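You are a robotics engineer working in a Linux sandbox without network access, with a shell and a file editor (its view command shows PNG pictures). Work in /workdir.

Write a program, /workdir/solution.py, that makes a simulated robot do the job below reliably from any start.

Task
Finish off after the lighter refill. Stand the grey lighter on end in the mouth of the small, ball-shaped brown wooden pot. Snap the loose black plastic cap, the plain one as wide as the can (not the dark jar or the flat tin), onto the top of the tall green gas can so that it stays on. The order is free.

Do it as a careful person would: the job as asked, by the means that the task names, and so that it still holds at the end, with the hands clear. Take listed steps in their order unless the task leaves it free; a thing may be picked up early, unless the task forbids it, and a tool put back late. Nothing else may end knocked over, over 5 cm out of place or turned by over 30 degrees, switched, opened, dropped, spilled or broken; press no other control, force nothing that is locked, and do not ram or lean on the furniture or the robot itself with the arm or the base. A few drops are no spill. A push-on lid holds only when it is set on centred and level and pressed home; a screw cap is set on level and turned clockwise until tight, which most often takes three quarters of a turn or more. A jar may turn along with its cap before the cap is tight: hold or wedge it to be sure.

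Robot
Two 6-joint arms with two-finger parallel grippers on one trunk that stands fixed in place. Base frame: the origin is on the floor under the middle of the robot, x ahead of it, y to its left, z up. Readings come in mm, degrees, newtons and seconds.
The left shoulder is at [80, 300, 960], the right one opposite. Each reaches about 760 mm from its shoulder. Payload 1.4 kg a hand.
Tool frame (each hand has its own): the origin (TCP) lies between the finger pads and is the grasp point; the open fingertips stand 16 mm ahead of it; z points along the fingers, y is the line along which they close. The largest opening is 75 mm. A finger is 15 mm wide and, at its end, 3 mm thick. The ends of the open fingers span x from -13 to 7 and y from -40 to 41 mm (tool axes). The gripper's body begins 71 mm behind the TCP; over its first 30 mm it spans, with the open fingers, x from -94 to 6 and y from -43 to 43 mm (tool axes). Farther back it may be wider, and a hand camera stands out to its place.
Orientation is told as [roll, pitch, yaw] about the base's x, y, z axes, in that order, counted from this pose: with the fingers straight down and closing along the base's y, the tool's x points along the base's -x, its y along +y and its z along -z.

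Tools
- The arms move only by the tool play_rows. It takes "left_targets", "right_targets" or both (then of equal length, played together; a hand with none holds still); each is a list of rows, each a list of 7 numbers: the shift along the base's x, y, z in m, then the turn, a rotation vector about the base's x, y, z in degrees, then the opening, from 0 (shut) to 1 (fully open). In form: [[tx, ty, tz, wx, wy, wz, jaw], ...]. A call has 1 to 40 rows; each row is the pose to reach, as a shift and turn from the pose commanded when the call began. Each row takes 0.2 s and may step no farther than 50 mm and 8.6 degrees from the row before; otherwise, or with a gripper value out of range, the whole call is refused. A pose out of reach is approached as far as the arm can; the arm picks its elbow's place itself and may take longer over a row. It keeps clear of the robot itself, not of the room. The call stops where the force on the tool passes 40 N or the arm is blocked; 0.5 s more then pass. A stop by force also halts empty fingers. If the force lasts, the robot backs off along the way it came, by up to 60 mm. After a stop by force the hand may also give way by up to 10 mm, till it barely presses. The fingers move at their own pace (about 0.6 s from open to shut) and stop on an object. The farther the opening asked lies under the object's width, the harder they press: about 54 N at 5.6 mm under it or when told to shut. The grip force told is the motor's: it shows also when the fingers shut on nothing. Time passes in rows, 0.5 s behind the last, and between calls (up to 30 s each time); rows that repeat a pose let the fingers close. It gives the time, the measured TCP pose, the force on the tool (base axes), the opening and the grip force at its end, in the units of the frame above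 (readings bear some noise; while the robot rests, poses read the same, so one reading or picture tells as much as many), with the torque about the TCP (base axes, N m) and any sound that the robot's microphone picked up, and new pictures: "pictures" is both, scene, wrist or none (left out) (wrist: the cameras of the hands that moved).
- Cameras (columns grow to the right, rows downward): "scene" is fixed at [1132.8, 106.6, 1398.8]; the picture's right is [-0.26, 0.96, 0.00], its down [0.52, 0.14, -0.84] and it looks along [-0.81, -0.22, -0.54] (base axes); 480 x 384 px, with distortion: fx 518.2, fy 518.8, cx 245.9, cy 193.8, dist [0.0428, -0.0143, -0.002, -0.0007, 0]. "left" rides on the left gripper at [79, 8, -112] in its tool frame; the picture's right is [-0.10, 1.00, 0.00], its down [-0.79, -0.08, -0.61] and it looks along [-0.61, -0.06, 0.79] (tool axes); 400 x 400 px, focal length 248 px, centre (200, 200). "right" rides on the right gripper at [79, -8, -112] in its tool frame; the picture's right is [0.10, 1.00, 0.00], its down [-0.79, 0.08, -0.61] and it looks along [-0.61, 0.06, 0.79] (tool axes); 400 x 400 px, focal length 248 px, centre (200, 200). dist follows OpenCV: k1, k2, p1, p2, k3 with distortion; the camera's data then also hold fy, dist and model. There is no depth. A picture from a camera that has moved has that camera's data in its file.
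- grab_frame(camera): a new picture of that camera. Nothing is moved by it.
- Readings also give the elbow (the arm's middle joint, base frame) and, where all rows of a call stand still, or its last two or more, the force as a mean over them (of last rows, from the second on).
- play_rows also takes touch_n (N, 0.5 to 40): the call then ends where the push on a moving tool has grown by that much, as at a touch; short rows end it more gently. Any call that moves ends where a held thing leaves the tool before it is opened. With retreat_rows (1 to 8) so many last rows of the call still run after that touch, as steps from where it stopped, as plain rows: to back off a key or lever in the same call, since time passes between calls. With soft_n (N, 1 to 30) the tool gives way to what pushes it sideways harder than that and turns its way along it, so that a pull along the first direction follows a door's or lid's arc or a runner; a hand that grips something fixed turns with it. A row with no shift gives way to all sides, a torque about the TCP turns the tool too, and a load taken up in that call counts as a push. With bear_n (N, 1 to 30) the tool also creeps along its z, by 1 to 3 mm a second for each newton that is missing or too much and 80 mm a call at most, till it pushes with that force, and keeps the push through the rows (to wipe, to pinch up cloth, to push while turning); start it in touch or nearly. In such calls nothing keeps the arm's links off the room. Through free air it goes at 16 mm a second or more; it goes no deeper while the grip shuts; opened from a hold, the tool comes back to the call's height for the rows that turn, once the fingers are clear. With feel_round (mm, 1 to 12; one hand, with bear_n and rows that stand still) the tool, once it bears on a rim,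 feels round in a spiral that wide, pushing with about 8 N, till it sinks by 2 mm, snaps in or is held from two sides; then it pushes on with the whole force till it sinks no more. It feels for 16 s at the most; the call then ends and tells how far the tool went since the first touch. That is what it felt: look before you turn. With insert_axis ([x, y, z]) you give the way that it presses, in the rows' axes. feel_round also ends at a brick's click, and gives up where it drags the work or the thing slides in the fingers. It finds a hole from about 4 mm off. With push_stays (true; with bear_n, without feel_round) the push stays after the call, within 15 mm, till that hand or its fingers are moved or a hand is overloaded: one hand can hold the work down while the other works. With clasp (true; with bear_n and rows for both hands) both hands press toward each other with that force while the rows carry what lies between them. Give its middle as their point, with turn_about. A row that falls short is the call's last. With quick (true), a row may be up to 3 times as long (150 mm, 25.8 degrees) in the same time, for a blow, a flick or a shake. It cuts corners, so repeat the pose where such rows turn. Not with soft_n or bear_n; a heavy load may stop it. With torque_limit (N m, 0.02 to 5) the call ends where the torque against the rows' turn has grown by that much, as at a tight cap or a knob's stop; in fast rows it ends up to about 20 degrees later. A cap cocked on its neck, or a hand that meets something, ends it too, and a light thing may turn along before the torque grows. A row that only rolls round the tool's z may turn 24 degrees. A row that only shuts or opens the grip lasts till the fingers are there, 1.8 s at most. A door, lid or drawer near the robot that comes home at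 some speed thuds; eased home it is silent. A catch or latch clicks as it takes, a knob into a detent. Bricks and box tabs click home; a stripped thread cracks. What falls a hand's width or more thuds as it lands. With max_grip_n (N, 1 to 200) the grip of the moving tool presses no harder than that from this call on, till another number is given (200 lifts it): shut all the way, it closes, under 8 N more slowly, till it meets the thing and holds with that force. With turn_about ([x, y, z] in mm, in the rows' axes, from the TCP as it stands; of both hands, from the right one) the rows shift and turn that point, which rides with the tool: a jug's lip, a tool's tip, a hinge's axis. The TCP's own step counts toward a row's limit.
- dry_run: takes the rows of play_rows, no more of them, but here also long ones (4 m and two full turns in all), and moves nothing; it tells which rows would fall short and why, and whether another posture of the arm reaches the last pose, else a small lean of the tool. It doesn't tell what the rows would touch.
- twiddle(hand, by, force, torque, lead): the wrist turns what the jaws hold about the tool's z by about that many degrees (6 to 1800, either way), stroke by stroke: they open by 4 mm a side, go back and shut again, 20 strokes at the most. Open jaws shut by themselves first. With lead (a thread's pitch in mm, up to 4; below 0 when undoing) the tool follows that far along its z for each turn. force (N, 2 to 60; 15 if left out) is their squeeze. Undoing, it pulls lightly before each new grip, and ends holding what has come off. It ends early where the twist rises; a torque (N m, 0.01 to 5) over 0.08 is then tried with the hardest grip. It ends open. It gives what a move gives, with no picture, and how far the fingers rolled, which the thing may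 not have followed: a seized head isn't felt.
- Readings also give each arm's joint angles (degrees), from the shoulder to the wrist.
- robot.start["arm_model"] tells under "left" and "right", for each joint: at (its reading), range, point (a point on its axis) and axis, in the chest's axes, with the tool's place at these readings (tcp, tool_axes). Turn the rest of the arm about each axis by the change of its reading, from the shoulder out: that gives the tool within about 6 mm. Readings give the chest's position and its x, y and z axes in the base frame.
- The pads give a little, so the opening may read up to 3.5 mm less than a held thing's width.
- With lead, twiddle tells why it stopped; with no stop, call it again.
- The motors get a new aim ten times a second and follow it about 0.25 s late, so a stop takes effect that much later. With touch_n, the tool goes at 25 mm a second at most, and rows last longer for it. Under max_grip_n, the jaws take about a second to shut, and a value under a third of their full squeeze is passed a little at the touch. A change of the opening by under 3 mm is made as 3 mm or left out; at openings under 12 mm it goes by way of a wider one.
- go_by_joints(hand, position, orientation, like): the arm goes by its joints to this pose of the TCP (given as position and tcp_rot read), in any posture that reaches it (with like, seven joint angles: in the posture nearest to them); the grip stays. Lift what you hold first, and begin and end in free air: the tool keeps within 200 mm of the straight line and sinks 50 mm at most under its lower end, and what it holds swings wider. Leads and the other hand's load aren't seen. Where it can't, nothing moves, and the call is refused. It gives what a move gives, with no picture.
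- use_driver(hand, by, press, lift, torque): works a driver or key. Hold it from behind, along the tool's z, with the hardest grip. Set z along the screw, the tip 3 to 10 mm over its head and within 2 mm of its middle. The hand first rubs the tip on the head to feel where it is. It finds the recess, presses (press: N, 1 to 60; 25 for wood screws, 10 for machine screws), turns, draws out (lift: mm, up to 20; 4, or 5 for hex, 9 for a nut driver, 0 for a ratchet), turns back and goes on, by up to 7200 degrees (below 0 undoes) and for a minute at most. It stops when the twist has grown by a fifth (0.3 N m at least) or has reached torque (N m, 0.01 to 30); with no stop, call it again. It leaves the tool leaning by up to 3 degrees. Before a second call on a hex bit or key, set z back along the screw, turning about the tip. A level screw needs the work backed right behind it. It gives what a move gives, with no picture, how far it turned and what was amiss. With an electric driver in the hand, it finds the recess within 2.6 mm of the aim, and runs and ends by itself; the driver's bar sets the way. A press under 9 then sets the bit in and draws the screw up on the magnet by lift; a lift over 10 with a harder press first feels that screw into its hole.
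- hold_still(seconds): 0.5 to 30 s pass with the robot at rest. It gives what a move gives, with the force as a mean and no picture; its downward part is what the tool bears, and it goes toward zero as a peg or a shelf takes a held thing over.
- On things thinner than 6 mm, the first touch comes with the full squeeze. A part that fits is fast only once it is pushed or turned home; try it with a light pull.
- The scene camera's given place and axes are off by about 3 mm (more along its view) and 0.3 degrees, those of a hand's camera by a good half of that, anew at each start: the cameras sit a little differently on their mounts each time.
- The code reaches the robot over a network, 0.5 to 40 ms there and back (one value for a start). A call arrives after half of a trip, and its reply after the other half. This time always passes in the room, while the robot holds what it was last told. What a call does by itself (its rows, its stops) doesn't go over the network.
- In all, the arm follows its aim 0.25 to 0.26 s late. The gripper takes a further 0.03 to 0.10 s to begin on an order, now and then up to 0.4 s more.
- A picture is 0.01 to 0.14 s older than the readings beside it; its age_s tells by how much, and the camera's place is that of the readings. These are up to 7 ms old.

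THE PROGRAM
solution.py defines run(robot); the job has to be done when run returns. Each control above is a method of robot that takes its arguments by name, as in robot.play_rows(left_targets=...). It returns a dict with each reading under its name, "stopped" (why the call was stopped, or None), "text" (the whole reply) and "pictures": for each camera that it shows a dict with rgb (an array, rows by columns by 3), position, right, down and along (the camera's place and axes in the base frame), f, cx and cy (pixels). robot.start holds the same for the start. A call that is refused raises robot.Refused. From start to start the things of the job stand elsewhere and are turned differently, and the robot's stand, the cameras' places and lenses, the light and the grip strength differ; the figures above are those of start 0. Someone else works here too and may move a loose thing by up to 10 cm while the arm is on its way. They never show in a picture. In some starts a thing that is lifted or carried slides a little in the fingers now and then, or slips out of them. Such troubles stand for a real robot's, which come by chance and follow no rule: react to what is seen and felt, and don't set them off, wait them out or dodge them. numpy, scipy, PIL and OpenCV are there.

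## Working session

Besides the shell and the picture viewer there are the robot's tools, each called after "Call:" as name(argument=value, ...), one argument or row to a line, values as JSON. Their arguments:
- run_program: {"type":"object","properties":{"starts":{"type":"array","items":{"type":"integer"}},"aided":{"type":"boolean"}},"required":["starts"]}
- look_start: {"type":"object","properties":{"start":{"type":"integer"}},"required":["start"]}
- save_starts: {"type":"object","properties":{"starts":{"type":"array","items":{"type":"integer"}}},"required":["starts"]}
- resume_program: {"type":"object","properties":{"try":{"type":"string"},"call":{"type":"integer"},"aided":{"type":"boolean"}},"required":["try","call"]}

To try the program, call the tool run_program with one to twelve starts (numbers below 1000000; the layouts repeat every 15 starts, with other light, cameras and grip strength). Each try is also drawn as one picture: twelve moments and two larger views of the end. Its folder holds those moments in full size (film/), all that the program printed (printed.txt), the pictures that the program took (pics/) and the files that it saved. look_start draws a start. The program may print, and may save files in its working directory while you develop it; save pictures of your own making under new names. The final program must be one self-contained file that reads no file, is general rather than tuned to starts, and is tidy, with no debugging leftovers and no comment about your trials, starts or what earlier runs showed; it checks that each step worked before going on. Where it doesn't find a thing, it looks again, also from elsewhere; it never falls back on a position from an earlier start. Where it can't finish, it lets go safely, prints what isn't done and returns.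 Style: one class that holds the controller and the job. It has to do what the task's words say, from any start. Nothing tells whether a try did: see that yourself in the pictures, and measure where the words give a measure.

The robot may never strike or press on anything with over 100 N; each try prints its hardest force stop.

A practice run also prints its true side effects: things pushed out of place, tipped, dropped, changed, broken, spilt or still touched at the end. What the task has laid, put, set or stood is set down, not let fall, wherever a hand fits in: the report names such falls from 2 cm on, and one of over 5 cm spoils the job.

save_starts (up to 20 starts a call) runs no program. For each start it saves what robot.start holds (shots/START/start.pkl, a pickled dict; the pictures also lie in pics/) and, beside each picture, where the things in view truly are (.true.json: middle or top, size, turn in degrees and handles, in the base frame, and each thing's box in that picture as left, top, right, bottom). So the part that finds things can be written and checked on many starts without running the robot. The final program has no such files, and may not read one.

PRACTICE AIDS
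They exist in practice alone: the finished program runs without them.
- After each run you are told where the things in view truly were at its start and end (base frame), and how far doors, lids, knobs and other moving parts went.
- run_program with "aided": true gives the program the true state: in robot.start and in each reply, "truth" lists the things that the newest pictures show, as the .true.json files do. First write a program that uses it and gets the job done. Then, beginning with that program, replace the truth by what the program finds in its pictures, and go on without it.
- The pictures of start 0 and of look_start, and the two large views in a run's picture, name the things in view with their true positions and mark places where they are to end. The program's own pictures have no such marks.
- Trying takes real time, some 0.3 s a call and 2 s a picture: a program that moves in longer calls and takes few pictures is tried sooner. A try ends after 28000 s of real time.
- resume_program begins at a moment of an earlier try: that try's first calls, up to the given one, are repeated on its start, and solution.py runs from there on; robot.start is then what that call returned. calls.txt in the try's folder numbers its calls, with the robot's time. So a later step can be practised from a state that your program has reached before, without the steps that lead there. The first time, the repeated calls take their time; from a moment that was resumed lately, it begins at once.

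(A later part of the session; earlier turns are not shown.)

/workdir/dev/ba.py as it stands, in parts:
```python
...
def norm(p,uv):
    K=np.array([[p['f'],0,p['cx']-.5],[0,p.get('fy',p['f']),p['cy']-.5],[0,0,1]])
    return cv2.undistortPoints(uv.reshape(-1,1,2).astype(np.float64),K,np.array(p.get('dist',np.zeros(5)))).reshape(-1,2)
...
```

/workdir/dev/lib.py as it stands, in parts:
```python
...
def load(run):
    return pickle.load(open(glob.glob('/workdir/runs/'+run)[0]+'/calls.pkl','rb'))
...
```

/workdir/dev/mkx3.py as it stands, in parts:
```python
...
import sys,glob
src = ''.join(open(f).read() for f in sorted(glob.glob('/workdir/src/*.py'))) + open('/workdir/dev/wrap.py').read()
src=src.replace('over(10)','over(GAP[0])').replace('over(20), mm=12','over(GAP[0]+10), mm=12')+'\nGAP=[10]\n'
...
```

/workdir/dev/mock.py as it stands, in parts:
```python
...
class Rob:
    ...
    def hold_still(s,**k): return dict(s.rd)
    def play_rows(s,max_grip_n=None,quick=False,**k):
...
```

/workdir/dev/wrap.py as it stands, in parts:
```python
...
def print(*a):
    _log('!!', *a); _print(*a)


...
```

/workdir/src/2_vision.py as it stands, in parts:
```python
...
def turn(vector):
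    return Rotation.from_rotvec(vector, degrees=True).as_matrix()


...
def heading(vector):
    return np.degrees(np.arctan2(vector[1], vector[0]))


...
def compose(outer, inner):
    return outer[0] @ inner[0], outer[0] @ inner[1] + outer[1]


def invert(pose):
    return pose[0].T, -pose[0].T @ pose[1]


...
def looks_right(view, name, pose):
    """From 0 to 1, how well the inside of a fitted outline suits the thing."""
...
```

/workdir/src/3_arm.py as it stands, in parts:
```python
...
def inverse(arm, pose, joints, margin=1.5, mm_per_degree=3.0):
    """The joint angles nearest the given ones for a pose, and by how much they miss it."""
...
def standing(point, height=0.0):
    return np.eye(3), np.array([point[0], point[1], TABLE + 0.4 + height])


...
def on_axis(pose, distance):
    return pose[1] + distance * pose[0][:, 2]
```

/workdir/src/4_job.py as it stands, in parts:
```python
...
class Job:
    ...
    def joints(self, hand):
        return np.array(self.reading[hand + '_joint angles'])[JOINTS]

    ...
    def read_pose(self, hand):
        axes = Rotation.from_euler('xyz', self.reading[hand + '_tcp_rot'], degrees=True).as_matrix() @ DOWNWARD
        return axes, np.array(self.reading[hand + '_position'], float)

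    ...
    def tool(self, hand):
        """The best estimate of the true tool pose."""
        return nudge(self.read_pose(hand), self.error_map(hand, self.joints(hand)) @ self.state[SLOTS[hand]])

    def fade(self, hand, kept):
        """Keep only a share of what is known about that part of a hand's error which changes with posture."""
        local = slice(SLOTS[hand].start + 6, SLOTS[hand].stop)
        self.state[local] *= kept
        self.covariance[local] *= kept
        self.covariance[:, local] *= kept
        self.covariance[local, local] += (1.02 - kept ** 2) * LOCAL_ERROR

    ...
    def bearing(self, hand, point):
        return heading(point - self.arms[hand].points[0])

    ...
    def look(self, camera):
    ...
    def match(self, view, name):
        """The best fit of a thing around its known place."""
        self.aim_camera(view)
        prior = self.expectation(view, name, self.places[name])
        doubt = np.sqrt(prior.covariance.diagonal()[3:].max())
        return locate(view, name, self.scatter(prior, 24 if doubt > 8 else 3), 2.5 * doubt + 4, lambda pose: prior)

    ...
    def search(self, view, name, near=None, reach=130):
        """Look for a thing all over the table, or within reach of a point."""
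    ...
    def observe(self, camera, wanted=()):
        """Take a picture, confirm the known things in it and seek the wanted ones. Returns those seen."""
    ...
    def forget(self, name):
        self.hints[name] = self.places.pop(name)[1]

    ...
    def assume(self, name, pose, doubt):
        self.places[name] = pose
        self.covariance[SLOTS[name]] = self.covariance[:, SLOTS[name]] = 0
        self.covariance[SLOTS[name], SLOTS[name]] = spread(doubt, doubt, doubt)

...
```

```bash
cd /workdir; cat > solution.py <<'E'
def run(robot):
    s = robot.start
    print(sorted(k for k in s if not k.startswith(('left_','right_'))))
    print(s.get('text','')[:1300])
    r = robot.hold_still(seconds=1)
    print(r['left_position'], r['left_tcp_rot'])
    r = robot.play_rows(left_targets=[[0,0,0,0,0,0,0]]*3)
    print(r['text'][:300])
    for i in range(2):
        r = robot.play_rows(right_targets=[[-0.02*k,-0.04*k,0,0,0,0,1] for k in (1,2,3)])
    print(r['left_position'], r['left_tcp_rot'], r['right_position'])
    r = robot.play_rows(left_targets=[[0,0,0,0,0,0,0]]*5)
    print(r['left_position'], r['left_tcp_rot'])
E
```

```text
(no output)
```

Call:
resume_program(
  try="064_start137732",
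  call=87,
)

```text
start 137732: the program ran to its end; ended at 163 s after 5 calls; force stops 0; side effects: butane can/cap is still touched; picture: runs/067_start137732/film.png
truly, at the start (base frame, mm): pocket lighter middle [478.0, -5.0, 768.0], turned -85.0 degrees; small wooden pot middle [581.0, -265.0, 784.0], turned 71.0 degrees; butane can middle [499.0, 63.0, 857.0], turned -75.0 degrees; square file middle [433.0, 217.0, 763.0], turned -65.0 degrees; mechanical pencil middle [499.0, 169.0, 764.0], turned -48.0 degrees; steel micro spatula middle [465.0, 105.0, 762.0], turned 6.0 degrees; push pin middle [488.0, -47.0, 765.0], turned 76.0 degrees; stubby screwdriver middle [562.0, 171.0, 770.0], turned 14.0 degrees; can cap middle [600.0, -100.0, 778.0], turned 0.0 degrees; paper tissue strip middle [480.0, -24.0, 761.0], its own corners [[427.0, -193.0, 760.0], [523.0, -193.0, 760.0], [545.0, 145.0, 771.0], [441.0, 129.0, 763.0]], 100% lying open; ballpoint pen middle [566.0, 165.0, 765.0], turned -94.0 degrees; clipper lever middle [604.0, 241.0, 767.0], turned to -0.0 degrees (shut 0.0, open 360.0); nail clipper middle [605.0, 243.0, 765.0], turned -109.0 degrees; thick filling nozzle middle [450.0, 28.0, 767.0], turned 0.0 degrees; brass spacer middle [618.0, 281.0, 764.0], turned 16.0 degrees; chewing gum pack middle [617.0, 184.0, 764.0], turned -39.0 degrees
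truly, at the end (base frame, mm): pocket lighter middle [579.0, -264.0, 804.0], turned -82.0 degrees; small wooden pot middle [581.0, -265.0, 784.0], turned 71.0 degrees; butane can middle [499.0, 63.0, 857.0], turned -75.0 degrees; can cap middle [488.0, 73.0, 1051.0], turned -6.0 degrees; torch tail cap middle [665.0, -33.0, 872.0], turned -90.0 degrees; thick filling nozzle middle [450.0, 28.0, 767.0], turned 0.0 degrees; steel micro spatula middle [465.0, 105.0, 762.0], turned 6.0 degrees; splitter socket middle [552.0, 47.0, 765.0], turned 82.0 degrees; splitter socket middle [565.0, 45.0, 765.0], turned 88.0 degrees; mechanical pencil middle [499.0, 169.0, 764.0], turned -48.0 degrees; stubby screwdriver middle [562.0, 171.0, 770.0], turned 14.0 degrees; splitter lead middle [580.0, 92.0, 764.0]; paper tissue strip middle [480.0, -24.0, 761.0], its own corners [[427.0, -193.0, 760.0], [523.0, -193.0, 760.0], [545.0, 145.0, 771.0], [441.0, 129.0, 763.0]], 100% lying open; splitter lead middle [588.0, 88.0, 764.0]; thin gold ring middle [583.0, 68.0, 762.0], turned 19.0 degrees; ballpoint pen middle [566.0, 165.0, 765.0], turned -94.0 degrees
truly, parts that move: clipper lever turns from 0 (shut) to 360 (open) degrees: -0 at the start, -0 to -0 on the way, -0 at the end; torch button slides from 0 (shut) to 2 (open) mm: -0 at the start, -0 to -0 on the way, -0 at the end
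['arm_model', 'chest axes', 'chest position', 'left hand out of reach, approached as far as the arm can', "left joints allow a turn about the tool's z of", 'pictures', 'stopped', 't', 'text']
t: 156.4
left_position: [492.8, 84.8, 1051.3]
left_tcp_rot: [0.9, -49.1, -29.6]
left_force: [1.5, 3.0, 1.5]
left_wrist_torque: [-0.24, 0.21, -0.05]
left_grip_width: 48.6
left_grip_force: 5.6
left_joint angles: [26.1, 13.1, 0.0, 85.1, 32.8, 88.3, -2.3]
left_elbow: [132.1, 265.1, 1217.1]
left hand out of reach, approached as far as the arm can: row 20 (row 20: the arm would meet the other arm; short by 10.0 mm and 2.0 degrees)
right_position: [400.1, -17.4, 992.4]
right_tcp_rot: [-4.0, -16.8, 40.7]
right_force: [2.8, 1.8, 1.2]
right_wrist_torque: [-0.06, -0.02, -0.01]
right_grip_width: 75.1
right_grip_force: 0.1
right_joint angles: [41.2, 34.5, 0.0, 56.2, 72.6, 94.2, 0.5]
right_elbow: [187.0, -187.9, 1177.9]
left joints allow a turn about the tool's z of: [0.0, -120.0]
chest position: [-0.1, 0.2, 960.1]
chest axes: [[1.0, 0.0, 0.0], [0.0, 1.0, 0.0], [0.0, 0.0, 1.0]]
[492.7, 84.7, 1051.2] [1.0, -49.1, -29.6]
t: 159.0
left_position: [492.7, 84.6, 1051.1]
left_tcp_rot: [1.0, -49.1, -29.7]
left_force: [0.8, 3.2, 1.4]
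left_mean force: [1.05, 3.05, 1.5]
left_wrist_torque: [-0.15, 0.24, -0.06]
left_grip_width: 48.6
left_grip_force: 6.1
left_joint angles: [26.1, 13.1, 0.0, 85.1, 32.8, 88.3, -2.3]
left_elbow: [
[489.6, 78.4, 1050.9] [1.0, -49.0, -30.5] [283.0, -256.0, 998.7]
[489.6, 78.3, 1050.8] [1.0, -49.0, -30.6]
```

```bash
cd /workdir; cp keep/final_064.py solution.py
cat > dev/short.py <<'E'
import pickle,glob,sys
n=0
for f in sorted(glob.glob('/workdir/runs/0[3-6]*/calls.pkl')):
    try: C=pickle.load(open(f,'rb'))
    except Exception as e: print(f,e); continue
    calls=C if isinstance(C,list) else C
    if isinstance(C,tuple): calls=C[1]
    n+=1
    for i,c in enumerate(calls):
        if len(c)!=3: continue
        name,k,o=c
        for key in o:
            if 'reach' in key or 'short' in key:
                print(f.split('/')[-2],i+1,len(k.get('left_targets') or k.get('right_targets') or []),key[:30],o[key][:110],k.get('quick',''))
print(n)
E
python3 dev/short.py | cut -c1-220 | tail -50; sed -n 90,140p dev/wrap.py
```

```text
89
    def check_grip(s, view):
        arm = s.arms[view.hand]; name = arm.load; seat = arm.seat
        try:
            return super().check_grip(view)
        finally:
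            fit = _LAST[0]; s._ov.append((name, fit.merit > .45) + _LAST[1])
            _log(f'   [{len(s.robot.calls)}] grip {name} merit {fit.merit:.2f}', f'steady {_PREV[0].merit:.2f}', f'tw {_r(fit.twist)}' if hasattr(fit, 'pose') else '', 'SLID' if arm.seat is not seat else '', 'foot', _r(arm.grip[1]), 'pitch', _r(np.degrees(np.arctan2(-arm.grip[0][0, 2], -arm.grip[0][2, 2]))), s.trs(name, compose(s.tool(view.hand), arm.grip)))
    def trs(s, name, p):
        t = s.tr(name)
        return f'err {_r(on_axis(p, BULK[name][1] / 2) - t["centre"])} true {t["centre"]} tilt {t["tilt"]}' if t else ''


def _trace(name):
    def f(s, *a, **k):
        _log('==', name, [x for x in a if isinstance(x, str)])
        return getattr(Job, name)(s, *a, **k)
    setattr(Dev, name, f)
for _n in 'find take release fetch_cap seat_cap press_cap tap fetch_lighter seek_spots set_down let_go check_lighter lay_lighter stand_lighter settle overlook recover review'.split():
    if hasattr(Job, _n): _trace(_n)

_LAST = [None, None]; _PREV = [None]
_locate = locate
def locate(view, name, *a, **k):
    _PREV[0] = _LAST[0]
    fit = _LAST[0] = _locate(view, name, *a, **k)
    _LAST[1] = (fit.merit, [project(view, p)[0] for _, p, _ in outline(view, view.shapes[name], fit.pose)] if hasattr(fit, 'pose') else [])
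    return fit

_print = print
def print(*a):
    _log('!!', *a); _print(*a)


def run(robot):
    rob = _Rob(robot); job = Dev(rob); t0 = _time.process_time()
    try:
        job.run()
        job.observe('scene')
    except Exception:
        print(_tb.format_exc())
    finally:
        _print('t', rob.t, 'calls', len(rob.calls), 'pics', len(job.shots), 'cpu', round(_time.process_time() - t0))
        open('log.txt', 'w').write('\n'.join(_LOG) + '\n')
        _pk.dump(dict(start=robot.start, calls=rob.calls, moves=job.moves), open('calls.pkl', 'wb'))
        _pk.dump(job.shots, open('shots.pkl', 'wb'))
```

Call:
save_starts(
  starts=[137732],
)

```text
shots/137732: start.pkl, pics/000_scene.true.json, pics/000_right.true.json, pics/000_left.true.json
```

```bash
cd /workdir; cat > dev/short.py <<'E'
import pickle,glob,sys,numpy as np
n=0
for f in sorted(glob.glob('/workdir/runs/0[3-6]*/calls.pkl')):
    C=pickle.load(open(f,'rb')); n+=1
    for i,(name,k,o) in enumerate(C['calls']):
        for key in o:
            if 'reach' in key or 'short' in key:
                print(f.split('/')[-2],i+1,len(k.get('left_targets') or k.get('right_targets') or []),key[:30],o[key][:110],k.get('quick',''))
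    for hand,j0,aim,j,npath,k in C['moves']:
        if abs(aim-j).max()>2.5 and not k.get('quick'): print('  lag',f.split('/')[-2],hand,np.round(aim-j,1),npath)
print(n)
E
python3 dev/short.py | cut -c1-200 | tail -60; cat src/3_arm.py | sed -n 1,58p; sed -n 86,116p src/3_arm.py
```

```text
052_start450015 71 5 left hand out of reach, approa row 2 (row 2: the arm would meet the other arm; short by 34.0 mm and 7.0 degrees) True
052_start450015 71 5 right hand out of reach, appro row 2 (row 2: the arm would meet the other arm; short by 48.0 mm and 8.0 degrees) True
052_start450015 94 5 left hand out of reach, approa row 2 (row 2: the arm would meet the other arm; short by 22.0 mm and 5.0 degrees) True
052_start450015 94 5 right hand out of reach, appro row 2 (row 2: the arm would meet the other arm; short by 25.0 mm and 4.0 degrees) True
052_start450015 121 5 left hand out of reach, approa row 2 (row 2: the arm would meet the other arm; short by 32.0 mm and 7.0 degrees) True
052_start450015 121 5 right hand out of reach, appro row 2 (row 2: the arm would meet the other arm; short by 37.0 mm and 6.0 degrees) True
052_start450015 144 5 left hand out of reach, approa row 2 (row 2: the arm would meet the other arm; short by 32.0 mm and 7.0 degrees) True
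052_start450015 144 5 right hand out of reach, appro row 2 (row 2: the arm would meet the other arm; short by 41.0 mm and 7.0 degrees) True
052_start450015 167 5 left hand out of reach, approa row 2 (row 2: the arm would meet the other arm; short by 31.0 mm and 7.0 degrees) True
052_start450015 167 5 right hand out of reach, appro row 2 (row 2: the arm would meet the other arm; short by 46.0 mm and 7.0 degrees) True
052_start450015 192 5 left hand out of reach, approa row 2 (row 2: the arm would meet the other arm; short by 32.0 mm and 7.0 degrees) True
052_start450015 192 5 right hand out of reach, appro row 2 (row 2: the arm would meet the other arm; short by 38.0 mm and 6.0 degrees) True
052_start450015 221 5 left hand out of reach, approa row 2 (row 2: the arm would meet the other arm; short by 31.0 mm and 6.0 degrees) True
052_start450015 221 5 right hand out of reach, appro row 2 (row 2: the arm would meet the other arm; short by 39.0 mm and 6.0 degrees) True
052_start734512 47 5 left hand out of reach, approa row 2 (row 2: the arm would meet the other arm; short by 10.0 mm and 2.0 degrees) True
052_start734512 47 5 right hand out of reach, appro row 2 (row 2: the arm would meet the other arm; short by 13.0 mm and 2.0 degrees) True
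052_start734512 70 5 left hand out of reach, approa row 2 (row 2: the arm would meet the other arm; short by 12.0 mm and 3.0 degrees) True
052_start734512 70 5 right hand out of reach, appro row 2 (row 2: the arm would meet the other arm; short by 21.0 mm and 3.0 degrees) True
052_start734512 221 5 left hand out of reach, approa row 2 (row 2: the arm would meet the other arm; short by 8.0 mm and 2.0 degrees) True
053_start534937 74 15 left hand out of reach, approa row 7 (row 7: the arm would meet the other arm; short by 7.0 mm and 1.0 degrees) True
053_start882178 44 15 left hand out of reach, approa row 7 (row 7: the arm would meet the other arm; short by 27.0 mm and 6.0 degrees) True
053_start882178 44 15 right hand out of reach, appro row 7 (row 7: the arm would meet the other arm; short by 23.0 mm and 4.0 degrees) True
053_start882178 66 15 left hand out of reach, approa row 7 (row 7: the arm would meet the other arm; short by 26.0 mm and 5.0 degrees) True
053_start882178 66 15 right hand out of reach, appro row 7 (row 7: the arm would meet the other arm; short by 23.0 mm and 4.0 degrees) True
053_start882178 98 15 left hand out of reach, approa row 7 (row 7: the arm would meet the other arm; short by 23.0 mm and 5.0 degrees) True
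053_start882178 98 15 right hand out of reach, appro row 7 (row 7: the arm would meet the other arm; short by 12.0 mm and 2.0 degrees) True
054_start450015 46 5 left hand out of reach, approa row 2 (row 2: the arm would meet the other arm; short by 12.0 mm and 2.0 degrees) True
054_start450015 46 5 right hand out of reach, appro row 2 (row 2: the arm would meet the other arm; short by 24.0 mm and 4.0 degrees) True
054_start450015 71 5 left hand out of reach, approa row 2 (row 2: the arm would meet the other arm; short by 12.0 mm and 2.0 degrees) True
054_start450015 71 5 right hand out of reach, appro row 2 (row 2: the arm would meet the other arm; short by 25.0 mm and 4.0 degrees) True
054_start450015 98 5 left hand out of reach, approa row 2 (row 2: the arm would meet the other arm; short by 27.0 mm and 5.0 degrees) True
054_start450015 98 5 right hand out of reach, appro row 2 (row 2: the arm would meet the other arm; short by 33.0 mm and 6.0 degrees) True
054_start450015 123 5 left hand out of reach, approa row 2 (row 2: the arm would meet the other arm; short by 25.0 mm and 5.0 degrees) True
054_start450015 123 5 right hand out of reach, appro row 2 (row 2: the arm would meet the other arm; short by 34.0 mm and 6.0 degrees) True
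054_start450015 148 5 left hand out of reach, approa row 2 (row 2: the arm would meet the other arm; short by 23.0 mm and 5.0 degrees) True
054_start450015 148 5 right hand out of reach, appro row 2 (row 2: the arm would meet the other arm; short by 35.0 mm and 6.0 degrees) True
054_start450015 173 5 left hand out of reach, approa row 2 (row 2: the arm would meet the other arm; short by 22.0 mm and 5.0 degrees) True
054_start450015 173 5 right hand out of reach, appro row 2 (row 2: the arm would meet the other arm; short by 35.0 mm and 6.0 degrees) True
054_start534937 83 5 left hand out of reach, approa row 2 (row 2: the arm would meet the other arm; short by 10.0 mm and 2.0 degrees) True
054_start534937 108 5 left hand out of reach, approa row 2 (row 2: the arm would meet the other arm; short by 11.0 mm and 2.0 degrees) True
054_start534937 108 5 right hand out of reach, appro row 2 (row 2: the arm would meet the other arm; short by 15.0 mm and 2.0 degrees) True
054_start534937 133 5 left hand out of reach, approa row 2 (row 2: the arm would meet the other arm; short by 11.0 mm and 2.0 degrees) True
054_start534937 133 5 right hand out of reach, appro row 2 (row 2: the arm would meet the other arm; short by 12.0 mm and 2.0 degrees) True
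054_start882178 50 5 left hand out of reach, approa row 2 (row 2: the arm would meet the other arm; short by 15.0 mm and 3.0 degrees) True
054_start882178 50 5 right hand out of reach, appro row 2 (row 2: the arm would meet the other arm; short by 23.0 mm and 4.0 degrees) True
054_start882178 81 5 left hand out of reach, approa row 2 (row 2: the arm would meet the other arm; short by 20.0 mm and 4.0 degrees) True
054_start882178 81 5 right hand out of reach, appro row 2 (row 2: the arm would meet the other arm; short by 24.0 mm and 4.0 degrees) True
054_start882178 108 5 left hand out of reach, approa row 2 (row 2: the arm would meet the other arm; short by 15.0 mm and 3.0 degrees) True
054_start882178 108 5 right hand out of reach, appro row 2 (row 2: the arm would meet the other arm; short by 24.0 mm and 4.0 degrees) True
054_start882178 135 5 left hand out of reach, approa row 2 (row 2: the arm would meet the other arm; short by 12.0 mm and 3.0 degrees) True
054_start882178 135 5 right hand out of reach, appro row 2 (row 2: the arm would meet the other arm; short by 24.0 mm and 4.0 degrees) True
054_start882178 162 5 left hand out of reach, approa row 2 (row 2: the arm would meet the other arm; short by 12.0 mm and 2.0 degrees) True
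054_start882178 162 5 right hand out of reach, appro row 2 (row 2: the arm would meet the other arm; short by 17.0 mm and 3.0 degrees) True
054_start882178 189 5 left hand out of reach, approa row 2 (row 2: the arm would meet the other arm; short by 9.0 mm and 2.0 degrees) True
054_start882178 189 5 right hand out of reach, appro row 2 (row 2: the arm would meet the other arm; short by 14.0 mm and 2.0 degrees) True
059_start909872 132 11 left hand out of reach, approa row 3 (row 3: the arm would meet the other arm; short by 5.0 mm and 1.0 degrees) True
  lag 060_start490318 left [ 0.   0.2 -2.7  0.6 -0.1  0. ] 3
061_start490318 281 11 right hand out of reach, appro row 3 (row 3: the arm would meet the other arm; short by 21.0 mm and 3.0 degrees) True
  lag 061_start490318 left [-0.2  2.2 -3.7  2.4  0.2 -0. ] 12
89


# Kinematics

JOINTS = [0, 1, 3, 4, 5, 6]
STIFFNESS = np.array([80.0, 80.0, 80.0, 10.0, 10.0, 10.0])
PLAY = np.array([0.3, 0.75, 0.45, 0.4, 0.3, 0.15])
EASY_RANGE = np.array([[-180, -180, 27, -81, -180, -117], [180, 180, 180, 81, 180, 117]])
CAMERA_RADIUS, REACH = 18, 705
STRIDE = np.array([2.4, 2.6, 3.2, 5.0, 5.0, 6.0])
PAD, TIP = np.array([3.0, 0.0, 12.0]), np.array([5.0, 0.0, 16.0])
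LENS, SIGHT = np.array([79.0, 0.0, -112.0]), np.array([-0.31, 0.0, 0.95])


def other(hand):
    return HANDS[hand == HANDS[0]]


def make_arm(start, hand):
    model, chest = start['arm_model'][hand], np.array(start['chest position'])
    axes, ranges = np.array(model['axis'])[JOINTS], np.array(model['range'])[JOINTS].T
    return SimpleNamespace(
        home=np.array(model['at'])[JOINTS], range=ranges, limits=np.clip(ranges, *EASY_RANGE),
        points=np.array(model['point'])[JOINTS] + chest, axes=axes / np.linalg.norm(axes, axis=1, keepdims=True),
        tool=(Rotation.from_matrix(np.array(model['tool_axes']).T).as_matrix(), np.array(model['tcp']) + chest))


def forward(arm, joints):
    """The tool's pose, its twist for each degree of each joint, and where the joints lie."""
    pose, points, axes = (np.eye(3), np.zeros(3)), [], []
    for point, axis, swing in zip(arm.points, arm.axes, turn(arm.axes * (joints - arm.home)[:, None])):
        points.append(pose[0] @ point + pose[1])
        axes.append(pose[0] @ axis)
        pose = compose(pose, (swing, point - swing @ point))
    pose = compose(pose, arm.tool)
    return pose, np.c_[axes, np.radians(np.cross(axes, pose[1] - np.array(points)))].T, points


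def inverse(arm, pose, joints, margin=1.5, mm_per_degree=3.0):
    """The joint angles nearest the given ones for a pose, and by how much they miss it."""
    scale = np.repeat([mm_per_degree, 1.0], 3)
    for _ in range(40):
        reached, jacobian, _ = forward(arm, joints)
        miss, jacobian = twist_between(reached, pose) * scale, jacobian * scale[:, None]
        step = np.linalg.solve(jacobian.T @ jacobian + 0.02 * np.eye(6), jacobian.T @ miss)
        moved = np.clip(joints + step / max(1, abs(step).max() / 20), arm.limits[0] + margin, arm.limits[1] - margin)
        if abs(moved - joints).max() < 0.003:
            break
        joints = moved
    return joints, np.linalg.norm(miss)


def bent(arm, joints, point, force):
    """The angles to aim at so that the soft joints, held at these, push a point of the tool upwards with a force."""
    pose, jacobian, _ = forward(arm, joints)
    levers = np.degrees(jacobian[5] + np.radians(np.cross(jacobian[:3].T, pose[0] @ point))[:, 2]) / 1000
    return joints + np.degrees(levers * force / STIFFNESS)


def sweep(stops, pace=1.0):
    """Joint angles in small strides from the first stop through the others."""
    return [joints for start, end in zip(stops, stops[1:])
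            for joints in np.linspace(start, end, int(abs((end - start) / STRIDE).max() / pace) + 2)[1:]]


def shifted(pose, back=0.0, up=0.0):
    """A tool pose drawn back against its heading and raised."""
    return pose[0], pose[1] - back * along(heading(pose[0][:, 1]) - 90) + up * UP


def pinch(point, yaw, pitch, lean=0.0):
    """The tool pose with the pads over the point and the lowest corner of the fingertips at its height."""
    axes = attitude(yaw, pitch, lean)
    offset = axes @ PAD
    offset[2] = min((axes @ corner)[2] for corner in ((6, 0, 16), (-4, 0, 16)))
    return axes, point - offset


def standing(point, height=0.0):
    return np.eye(3), np.array([point[0], point[1], TABLE + 0.4 + height])


def lying(point, yaw, radius):
    return turn([0, 0, yaw]) @ turn([0, 90, 0]), np.array([point[0], point[1], TABLE + 0.4 + radius])


def on_axis(pose, distance):
    return pose[1] + distance * pose[0][:, 2]
```

```bash
cd /workdir; python3 dev/short.py | grep -v "True$" | cut -c1-200 | tail -30; python3 - <<'E'
import pickle,glob,numpy as np
# residual after taps in the recent runs
for f in sorted(glob.glob('/workdir/runs/06[0-5]*/calls.pkl'))+sorted(glob.glob('/workdir/runs/059*/calls.pkl')):
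    C=pickle.load(open(f,'rb'))
    r=[round(float(abs(aim-j).max()),1) for hand,j0,aim,j,npath,k in C['moves'] if k.get('quick')]
    if r and max(r)>1.5: print(f.split('/')[-2],r)
E
grep -n "def looks_right" -A32 src/2_vision.py; grep -n "def make_view" -A32 src/2_vision.py
```

```text
  lag 033_start7 right [ -9.9  -9.7  25.7 -54.6 -12.4  35.8] 25
  lag 033_start8 right [ -44.1    9.3   -9.4   46.   -64.6 -107.7] 30
  lag 033_start8 left [ -9.8 -47.3  39.9  -1.4  -0.1  -0.3] 30
  lag 033_start9 right [ -10.4  -30.6   68.3 -102.4  -19.9   60.4] 30
  lag 033_start9 left [ -6.4 -31.1  39.2 -23.   -0.2   0.1] 30
  lag 034_start989226 left [-10.  -48.5  45.7  -9.6  -0.    0.1] 30
  lag 040_start10 right [ 0.1 -1.1  2.6 -2.7  0.1  0.6] 30
  lag 040_start10 right [-0.2 -0.8  2.6 -2.2  0.   0.6] 12
  lag 046_start882178 left [ 0.1 -1.3  2.9 -1.4 -0.3  0.2] 2
  lag 060_start490318 left [ 0.   0.2 -2.7  0.6 -0.1  0. ] 3
  lag 061_start490318 left [-0.2  2.2 -3.7  2.4  0.2 -0. ] 12
89
060_start490318 [0.6, 8.7]
061_start276113 [0.6, 5.0, 2.3, 0.3, 0.7, 0.5, 1.4, 0.4, 0.3, 0.7, 0.7, 0.3, 0.4, 0.4, 0.9, 0.3, 0.4, 5.2, 0.5, 0.3, 0.6, 0.3, 1.8, 0.8]
061_start490318 [1.5, 0.8, 1.2, 0.3, 0.6, 0.3, 0.5, 0.7, 6.3, 6.1, 1.0, 0.5, 0.3, 5.1, 0.3, 0.4, 1.5, 0.5, 7.8, 0.5, 0.9, 0.2, 0.8, 5.3]
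061_start809201 [1.0, 0.6, 0.3, 0.3, 0.6, 0.3, 1.5, 0.3, 0.5, 0.2, 0.4, 0.5, 0.8, 0.3, 1.8, 0.3, 0.6, 0.3, 0.7, 0.5, 0.5, 0.2, 0.4, 0.3]
062_start203967 [2.1, 0.6, 0.3, 0.3, 0.2, 0.6, 1.2, 0.3, 1.0, 0.5, 1.8, 0.3, 1.7, 6.1, 0.9, 0.1, 1.0, 0.3, 0.6, 0.1]
062_start490318 [0.6, 0.6, 1.0, 5.4, 0.4, 0.4, 2.9, 0.4, 3.4, 0.7, 0.4, 0.3, 0.5, 0.5, 1.3, 0.2, 0.3, 0.2, 1.2, 0.2]
062_start989226 [0.2, 0.7, 0.5, 0.6, 0.6, 0.2, 1.7, 1.0, 0.3, 0.7, 1.6, 0.3, 0.5, 4.9, 1.5, 6.6]
065_start137732 [2.2, 0.5]
059_start909872 [0.3, 0.5, 6.1, 1.1]
258:def looks_right(view, name, pose):
259-    """From 0 to 1, how well the inside of a fitted outline suits the thing."""
260-    border = (outline(view, view.shapes[name], pose)[0][1] - pose[1]) @ pose[0]
261-    middle = border.mean(0)
262-    inside = np.concatenate([middle + k * (border - middle) for k in (0.25, 0.5, 0.75)])
263-    tone = shade(view, view.tones[TONES[name]], pose, inside)
264-    return min(tone.mean() / {'can': 0.2, 'cap': 0.55}.get(name, 0.8), 1) if len(tone) >= 10 else 0.0
265-
266-
267-def end_light(view, pose, height, wall, unseen):
268-    """The brightness in the middle of a thing's upper end as a share of that on its wall's near side."""
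269-    eye = (view.camera[1] - on_axis(pose, height)) @ pose[0]
270-    end = shade(view, view.light, pose, rings(*((radius, height) for radius in (4, 8, 11))))
271-    side = shade(view, view.light, pose, wall[wall[:, :2] @ eye[:2] > 14 * np.hypot(*eye[:2])])
272-    seen = eye[2] > 0.37 * np.linalg.norm(eye) and len(end) > 50 and len(side) > 5
273-    return np.median(end) / np.median(side) if seen else unseen
274-
275-
276-def mouth_light(view, pose):
277-    return end_light(view, pose, POT_HEIGHT, rings((25, 36), (23, 41)), 0.0)
278-
279-
280-def pot_likeness(view, pose):
281-    """From 0 to 1, how much the mouth looks like an empty hole."""
282-    return np.interp(mouth_light(view, pose), (0.6, 0.9), (1, 0))
283-
284-
285-def cap_likeness(view, pose):
286-    """From 0 to 1, how much the upper end looks closed."""
287-    return np.interp(end_light(view, pose, CAP_HEIGHT, rings((25, 14), (25, 22)), 1.0), (0.6, 0.9), (0, 1))
288-
289-
290-def torch_likeness(view, pose):
89:def make_view(picture, hand=None, opening=0.0):
90-    """A picture made ready for measuring, with the pixels that the own gripper leaves free."""
91-    rgb = np.ascontiguousarray(picture['rgb'])
92-    focal = np.array([picture['f'], picture.get('fy', picture['f'])])
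93-    centre = np.array([picture['cx'], picture['cy']]) - 0.5
94-    if 'dist' in picture:
95-        matrix = np.array([[focal[0], 0, centre[0]], [0, focal[1], centre[1]], [0, 0, 1]])
96-        rgb = cv2.undistort(rgb, matrix, np.array(picture['dist']))
97-    hidden = np.zeros(rgb.shape[:2], np.uint8)
98-    if hand:
99-        for finger in FINGERS_SHUT + (FINGERS_OPEN - FINGERS_SHUT) * opening / 75:
100-            cv2.fillPoly(hidden, [finger.astype(np.int32)], 1)
101-        hidden[275:] = 1
102-        hidden = cv2.dilate(hidden[:, ::1 if hand == 'right' else -1].copy(), np.ones((15, 15), np.uint8))
103-    free = np.pad(1.0 - hidden[3:-3, 3:-3], 3).astype(np.float32)
104-    soft = cv2.GaussianBlur(rgb.astype(np.float32), (0, 0), 0.8) + 4
105-    light = soft.mean(2) / np.percentile(soft.mean(2), 90)
106-    red, blue = np.log(soft[..., 0] / soft[..., 1]), np.log(soft[..., 2] / soft[..., 1])
107-    tones = {'green': red < -0.05, 'dark': (light < 0.5) & ((red > -0.1) | (blue > -0.1)),
108-             'black': light < 0.24, 'brown': (light < 0.55) & (red > 0.08),
109-             'grey': (light > 0.2) & (abs(red - 0.17) < 0.25) & (abs(blue + 0.27) < 0.35)}
110-    axes = Rotation.from_matrix(np.array([picture['right'], picture['down'], picture['along']]).T).as_matrix()
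111-    image = cv2.GaussianBlur(np.sqrt(rgb.astype(np.float32) + 8), (0, 0), 0.6)
112-    return SimpleNamespace(
113-        shapes=dict(SHAPES), hand=hand, focal=focal, centre=centre, free=free, light=light, maps={},
114-        tones={name: tone.astype(np.float32) for name, tone in tones.items()},
115-        image=image, white=2 * np.log(np.percentile(image[:190].mean(2), 90)),
116-        camera=(axes, np.array(picture['position'], float)))
117-
118-
119-def project(view, points):
120-    """Pixels and depths of points."""
121-    local = (points - view.camera[1]) @ view.camera[0]
```

```bash
cd /workdir; cat > dev/rj.py <<'E'
"""replay of left-hand pictures of a final-build run from their json files"""
import sys,pickle,json,cv2,numpy as np
src=''.join(open(f).read() for f in sorted(__import__('glob').glob('/workdir/src/*.py')))
exec(src)
start=pickle.load(open('/workdir/shots/137732/start.pkl','rb'))
D='/workdir/runs/064_start137732/pics/'
class R:
    Refused=KeyError
    def __init__(s): s.start=start
    def grab_frame(s,camera): return {'pictures':{camera:s.pic}}
rob=R(); job=Job(rob)
def campose(p): return Rotation.from_matrix(np.array([p['right'],p['down'],p['along']]).T).as_matrix(),np.array(p['position'],float)
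cit={h:compose(invert(job.read_pose(h)),campose(start['pictures'][h])) for h in HANDS}
def setpic(n,hand,w):
    p=json.load(open(f'{D}{n:03d}_{hand}.json')); p['rgb']=cv2.imread(f'{D}{n:03d}_{hand}.png')[:,:,::-1]; rob.pic=p
    if hand=='scene': return
    pose=compose(campose(p),invert(cit[hand])); arm=job.arms[hand]; j0=job.joints(hand)
    j=inverse(arm,pose,np.r_[job.bearing(hand,pose[1]),arm.home[1:]],-20)[0]
    r=dict(job.reading); a=np.zeros(7); a[JOINTS]=j
    r[hand+'_joint angles']=a; r[hand+'_position']=pose[1]; r[hand+'_tcp_rot']=Rotation.from_matrix(pose[0]@DOWNWARD.T).as_euler('xyz',degrees=True); r[hand+'_grip_width']=w
    job.reading=r; job.fade(hand,np.exp(-np.linalg.norm(j-j0)/60))
def rep(n):
    for name in job.places:
        f=job.match(job.view,name)
        if hasattr(f,'pose'): print(n,name,'merit %.2f m %.2f sh %.2f look %.2f sur %.1f'%(f.merit,f.match,f.shown,looks_right(job.view,name,f.pose),f.surprise),job.places[name][1].round())
job.assume('can',standing([501,66]),3); job.assume('cap',standing([602,-96]),3); job.assume('pot',standing([582,-260]),4)
for n in (78,82,84,86,89,91):
    setpic(n,'left',75.1); print(n,job.observe('left'))
arm=job.arms['left']; axes,foot=job.places['cap']; axes=turn([0,0,heading(job.tool('left')[0][:,1])-90])
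grip=compose(invert(job.tool('left')),(axes,foot)); arm.load='cap'; arm.grip=arm.seat=grip[0],grip[1]-[0,on_axis(grip,18)[1],0]; job.forget('cap')
setpic(94,'left',48.6); job.look('left'); print(arm.grip[1])
for n in (98,100):
    setpic(n,'left',48.6); print(n,job.observe('left')); rep(n); print(compose(job.tool('left'),arm.grip)[1]-job.places['can'][1])
E
python3 dev/rj.py; python3 - <<'E'
import glob,re
# first look at the can with the cap in hand, in earlier logs
import numpy as np
r=[]
for f in sorted(glob.glob('/workdir/runs/0[3-6]*/log.txt')):
    L=open(f).read().split('\n')
    for i,l in enumerate(L):
        if l.startswith('== seat_cap'):
            t=[x for x in L[i:i+40] if 'track can' in x][:4]
            v=[re.search(r'merit ([\d.]+) m ([\d.]+) sh ([\d.]+)',x) for x in t]
            v=[tuple(map(float,m.groups())) for m in v if m]
            if len(v)>1: r.append((v[0][0],v[0],v[1],f.split('/')[-2]))
for x in sorted(r)[:14]: print(x[1:])
print(len(r),np.percentile([x[1][2] for x in r],[0,10,50,90]),np.percentile([x[2][2] for x in r],[0,10,50,90]))
E
```

```text
78 ['cap', 'can']
82 ['cap', 'pot']
84 ['cap', 'pot']
86 ['cap', 'pot']
89 ['cap', 'pot']
91 ['cap', 'pot']
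[19.13152783 -0.02336539 22.09598043]
98 ['pot']
98 can merit 0.27 m 0.78 sh 0.30 look 0.59 sur 0.6 [504.  65. 760.]
98 pot merit 0.81 m 0.81 sh 1.00 look 1.00 sur 0.6 [ 584. -262.  760.]
[  1.27254402  -8.33479739 231.48145653]
100 ['pot']
100 can merit 0.28 m 0.81 sh 0.30 look 0.57 sur 0.6 [504.  65. 760.]
100 pot merit 0.82 m 0.82 sh 1.00 look 1.00 sur 0.6 [ 584. -262.  760.]
[  0.93642001  -7.85081378 231.8125169 ]
((0.12, 0.69, 0.32), (0.22, 0.67, 0.32), '034_start654150')
((0.2, 0.2, 0.58), (0.33, 0.33, 0.58), '040_start10')
((0.21, 0.24, 0.5), (0.81, 0.81, 0.5), '040_start11')
((0.37, 0.75, 0.37), (0.52, 0.79, 0.37), '060_start240759')
((0.55, 0.55, 1.0), (0.92, 0.92, 1.0), '034_start989226')
((0.57, 0.57, 0.89), (0.92, 0.92, 1.0), '033_start8')
((0.67, 0.67, 0.46), (0.64, 0.64, 0.5), '059_start770795')
((0.68, 0.68, 0.5), (0.67, 0.67, 0.5), '034_start268846')
((0.68, 0.68, 0.53), (0.71, 0.71, 0.51), '033_start8')
((0.69, 0.69, 0.56), (0.66, 0.66, 0.53), '062_start989226')
((0.7, 0.7, 0.51), (0.7, 0.7, 0.5), '036_start268846')
((0.7, 0.7, 0.51), (0.74, 0.74, 0.52), '036_start376953')
((0.7, 0.7, 0.52), (0.74, 0.74, 0.46), '062_start203967')
((0.71, 0.71, 0.56), (0.72, 0.72, 0.54), '034_start376953')
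83 [0.32 0.41 0.51 0.56] [0.32 0.45 0.5  0.53]
```

```bash
cd /workdir; grep -n -B3 -A8 "^#132 " runs/059_start909872/log.txt | cut -c1-230; grep -n -B2 -A6 "^#281 " runs/061_start490318/log.txt | cut -c1-230; python3 - <<'E'
import pickle,glob,numpy as np
for d,n in (('059_start909872',132),('061_start490318',281),('054_start882178',50)):
    C=pickle.load(open(f'/workdir/runs/{d}/calls.pkl','rb'))['calls']
    name,k,o=C[n-1]; prev=[c[2] for c in C[:n-1] if 't' in c[2] and 'left_position' in c[2]][-1]
    print(d,o['t']-prev['t'],o['stopped'],prev['left_position'],o['left_position'],prev['right_position'],o['right_position'])
    print(np.round(np.array(k['left_targets'])[:,2]*1000), np.round(np.array(k['right_targets'])[:,2]*1000))
    print([ (a,b) for a,b in o.items() if 'reach' in a])
E
```

```text
208-== settle ['right']
209-   [130 right] track can ok merit 0.80 m 0.80 sh 0.44 sur 1.6 tw [3.6, 0.8, -0.1] at [509.5, 65.6, 869.0]
210-#131 t=230.7 play_rows right n=3 {'max_grip_n': 50} [502.3, 65.5, 858.3] [-5.6, -74.4, 41.9] w 52.1 F [-2.5, -2.1, 0.9]   | miss [0.8, -0.8, -0.6]
211:#132 t=232.4 play_rows left n=11 {'quick': True} [497.3, 72.4, 990.7] [-0.4, -24.1, -28.3] w 0.0 F [-5.4, 3.0, -3.6] stopped in row 4 (right hand): the arm was blocked; the commanded pose is now the measured one snap
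212-#133 t=234.4 hold_still right n=0 {'seconds': 1.5} [502.9, 64.8, 858.8] [-7.2, -73.8, 43.3] w 52.1 F [0.4, 0.1, 0.3]   | miss [-1.7, 0.4, -18.4] | miss [0.1, -0.2, 0.7]
213-#134 t=235.8 play_rows right n=3 {'max_grip_n': 200} [504.0, 65.9, 861.6] [-7.1, -74.6, 43.1] w 74.9 F [1.0, 0.8, 0.4]   | miss [1.1, 1.0, 3.1]
214-#135 t=240.5 play_rows right n=21  [423.8, -8.2, 871.1] [-7.2, -74.9, 43.2] w 74.9 F [3.0, 1.6, -3.1]   | miss [3.8, -2.3, 3.3]
215-#136 t=242.8 play_rows left n=9  [474.4, 87.4, 1013.6] [-0.2, -24.8, -27.7] w 0.0 F [4.8, -2.1, 1.6]   | miss [1.4, 0.7, -1.7]
216-#137 t=244.3 play_rows left n=3 {'max_grip_n': 200} [473.4, 88.1, 1012.7] [-0.2, -24.7, -27.6] w 74.9 F [2.4, -0.7, 0.0]   | miss [-0.7, 1.5, -0.2]
217-== check_cap
218-   [138 left] track can ok merit 0.78 m 0.78 sh 0.84 sur 1.3 tw [-0.4, -0.5, -4.4] at [509.5, 65.5, 869.0]
219-   ONCAN True merit 0.78
353-   [277 right] track can ok merit 0.77 m 0.77 sh 0.44 sur 2.0 tw [4.6, -0.1, -0.1] at [560.9, 183.5, 869.0] err [-12.1, -5.5] true [573.0, 189.0, 857.0] tilt 1
354-#279 t=430.5 play_rows right n=3 {'max_grip_n': 50} [555.8, 189.2, 892.4] [28.7, -78.7, 15.9] w 51.8 F [-4.5, -4.1, 1.7]   | miss [0.8, 0.3, -0.8]
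355:#281 t=432.2 play_rows left n=11 {'quick': True} [567.1, 187.2, 999.4] [-0.4, -29.9, -15.7] w 0.0 F [0.6, -0.1, 0.8] stopped in row 4 (right hand): the arm was blocked; the commanded pose is now the measured one 
356-#282 t=434.2 hold_still right n=0 {'seconds': 1.5} [555.8, 189.9, 894.6] [29.4, -78.8, 15.6] w 51.8 F [1.5, 2.1, -0.6]   | miss [-3.3, -0.3, -23.3] | miss [-0.6, 1.5, 2.4]
357-#284 t=435.6 play_rows right n=3 {'max_grip_n': 200} [556.0, 189.9, 895.2] [29.9, -78.9, 15.3] w 74.8 F [2.3, 2.3, -1.2]   | miss [1.1, -0.7, 0.8]
358-#285 t=442.0 play_rows right n=29  [478.0, 109.0, 909.4] [30.9, -80.5, 14.3] w 74.8 F [3.0, 2.9, -1.4]   | miss [2.6, -1.5, 5.9]
359-#286 t=444.8 play_rows left n=11  [538.8, 196.7, 1020.0] [0.1, -30.0, -15.8] w 0.0 F [6.2, -1.5, 1.0]   | miss [-1.4, 1.2, -6.0]
360-#287 t=446.3 play_rows left n=3 {'max_grip_n': 200} [539.0, 198.0, 1021.3] [0.3, -30.5, -15.7] w 74.8 F [5.8, -2.3, 2.8]   | miss [0.1, 0.6, 1.8]
361-== check_cap
059_start909872 1.700000000000017 stopped in row 4 (right hand): the arm was blocked; the commanded pose is now the measured one [498.0, 73.6, 996.5] [497.3, 72.4, 990.7] [502.3, 65.5, 858.3] [503.0, 65.0, 859.2]
[  5.   5. -59.   6.   5.   5.   5.   5.   5.   5.   5.] [ 29.  29. 142.  41.  33.  25.  16.   8.  -0.  -8.  -8.]
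[('left hand out of reach, approached as far as the arm can', 'row 3 (row 3: the arm would meet the other arm; short by 5.0 mm and 1.0 degrees)')]
061_start490318 1.6999999999999886 stopped in row 4 (right hand): the arm was blocked; the commanded pose is now the measured one [570.1, 188.0, 1011.2] [567.1, 187.2, 999.4] [555.8, 189.2, 892.4] [555.9, 190.0, 894.9]
[ -6.  -6. -55.  14.  11.  11.  11.  11.  11.  11.  11.] [ 37.  37. 165.  56.  45.  34.  24.  13.   3.  -8.  -8.]
[('right hand out of reach, approached as far as the arm can', 'row 3 (row 3: the arm would meet the other arm; short by 21.0 mm and 3.0 degrees)')]
054_start882178 1.5999999999999943 stopped in row 3 (right hand): the arm was blocked; the commanded pose is now the measured one [547.7, 165.4, 1001.1] [547.3, 163.9, 997.6] [532.8, 168.0, 890.5] [533.4, 167.9, 891.7]
[-45. -84.  -9.   1.   1.] [ 84. 168.  34. -10. -10.]
[('left hand out of reach, approached as far as the arm can', 'row 2 (row 2: the arm would meet the other arm; short by 15.0 mm and 3.0 degrees)'), ('right hand out of reach, approached as far as the arm can', 'row 2 (row 2: the arm would meet the other arm; short by 23.0 mm and 4.0 degrees)')]
```

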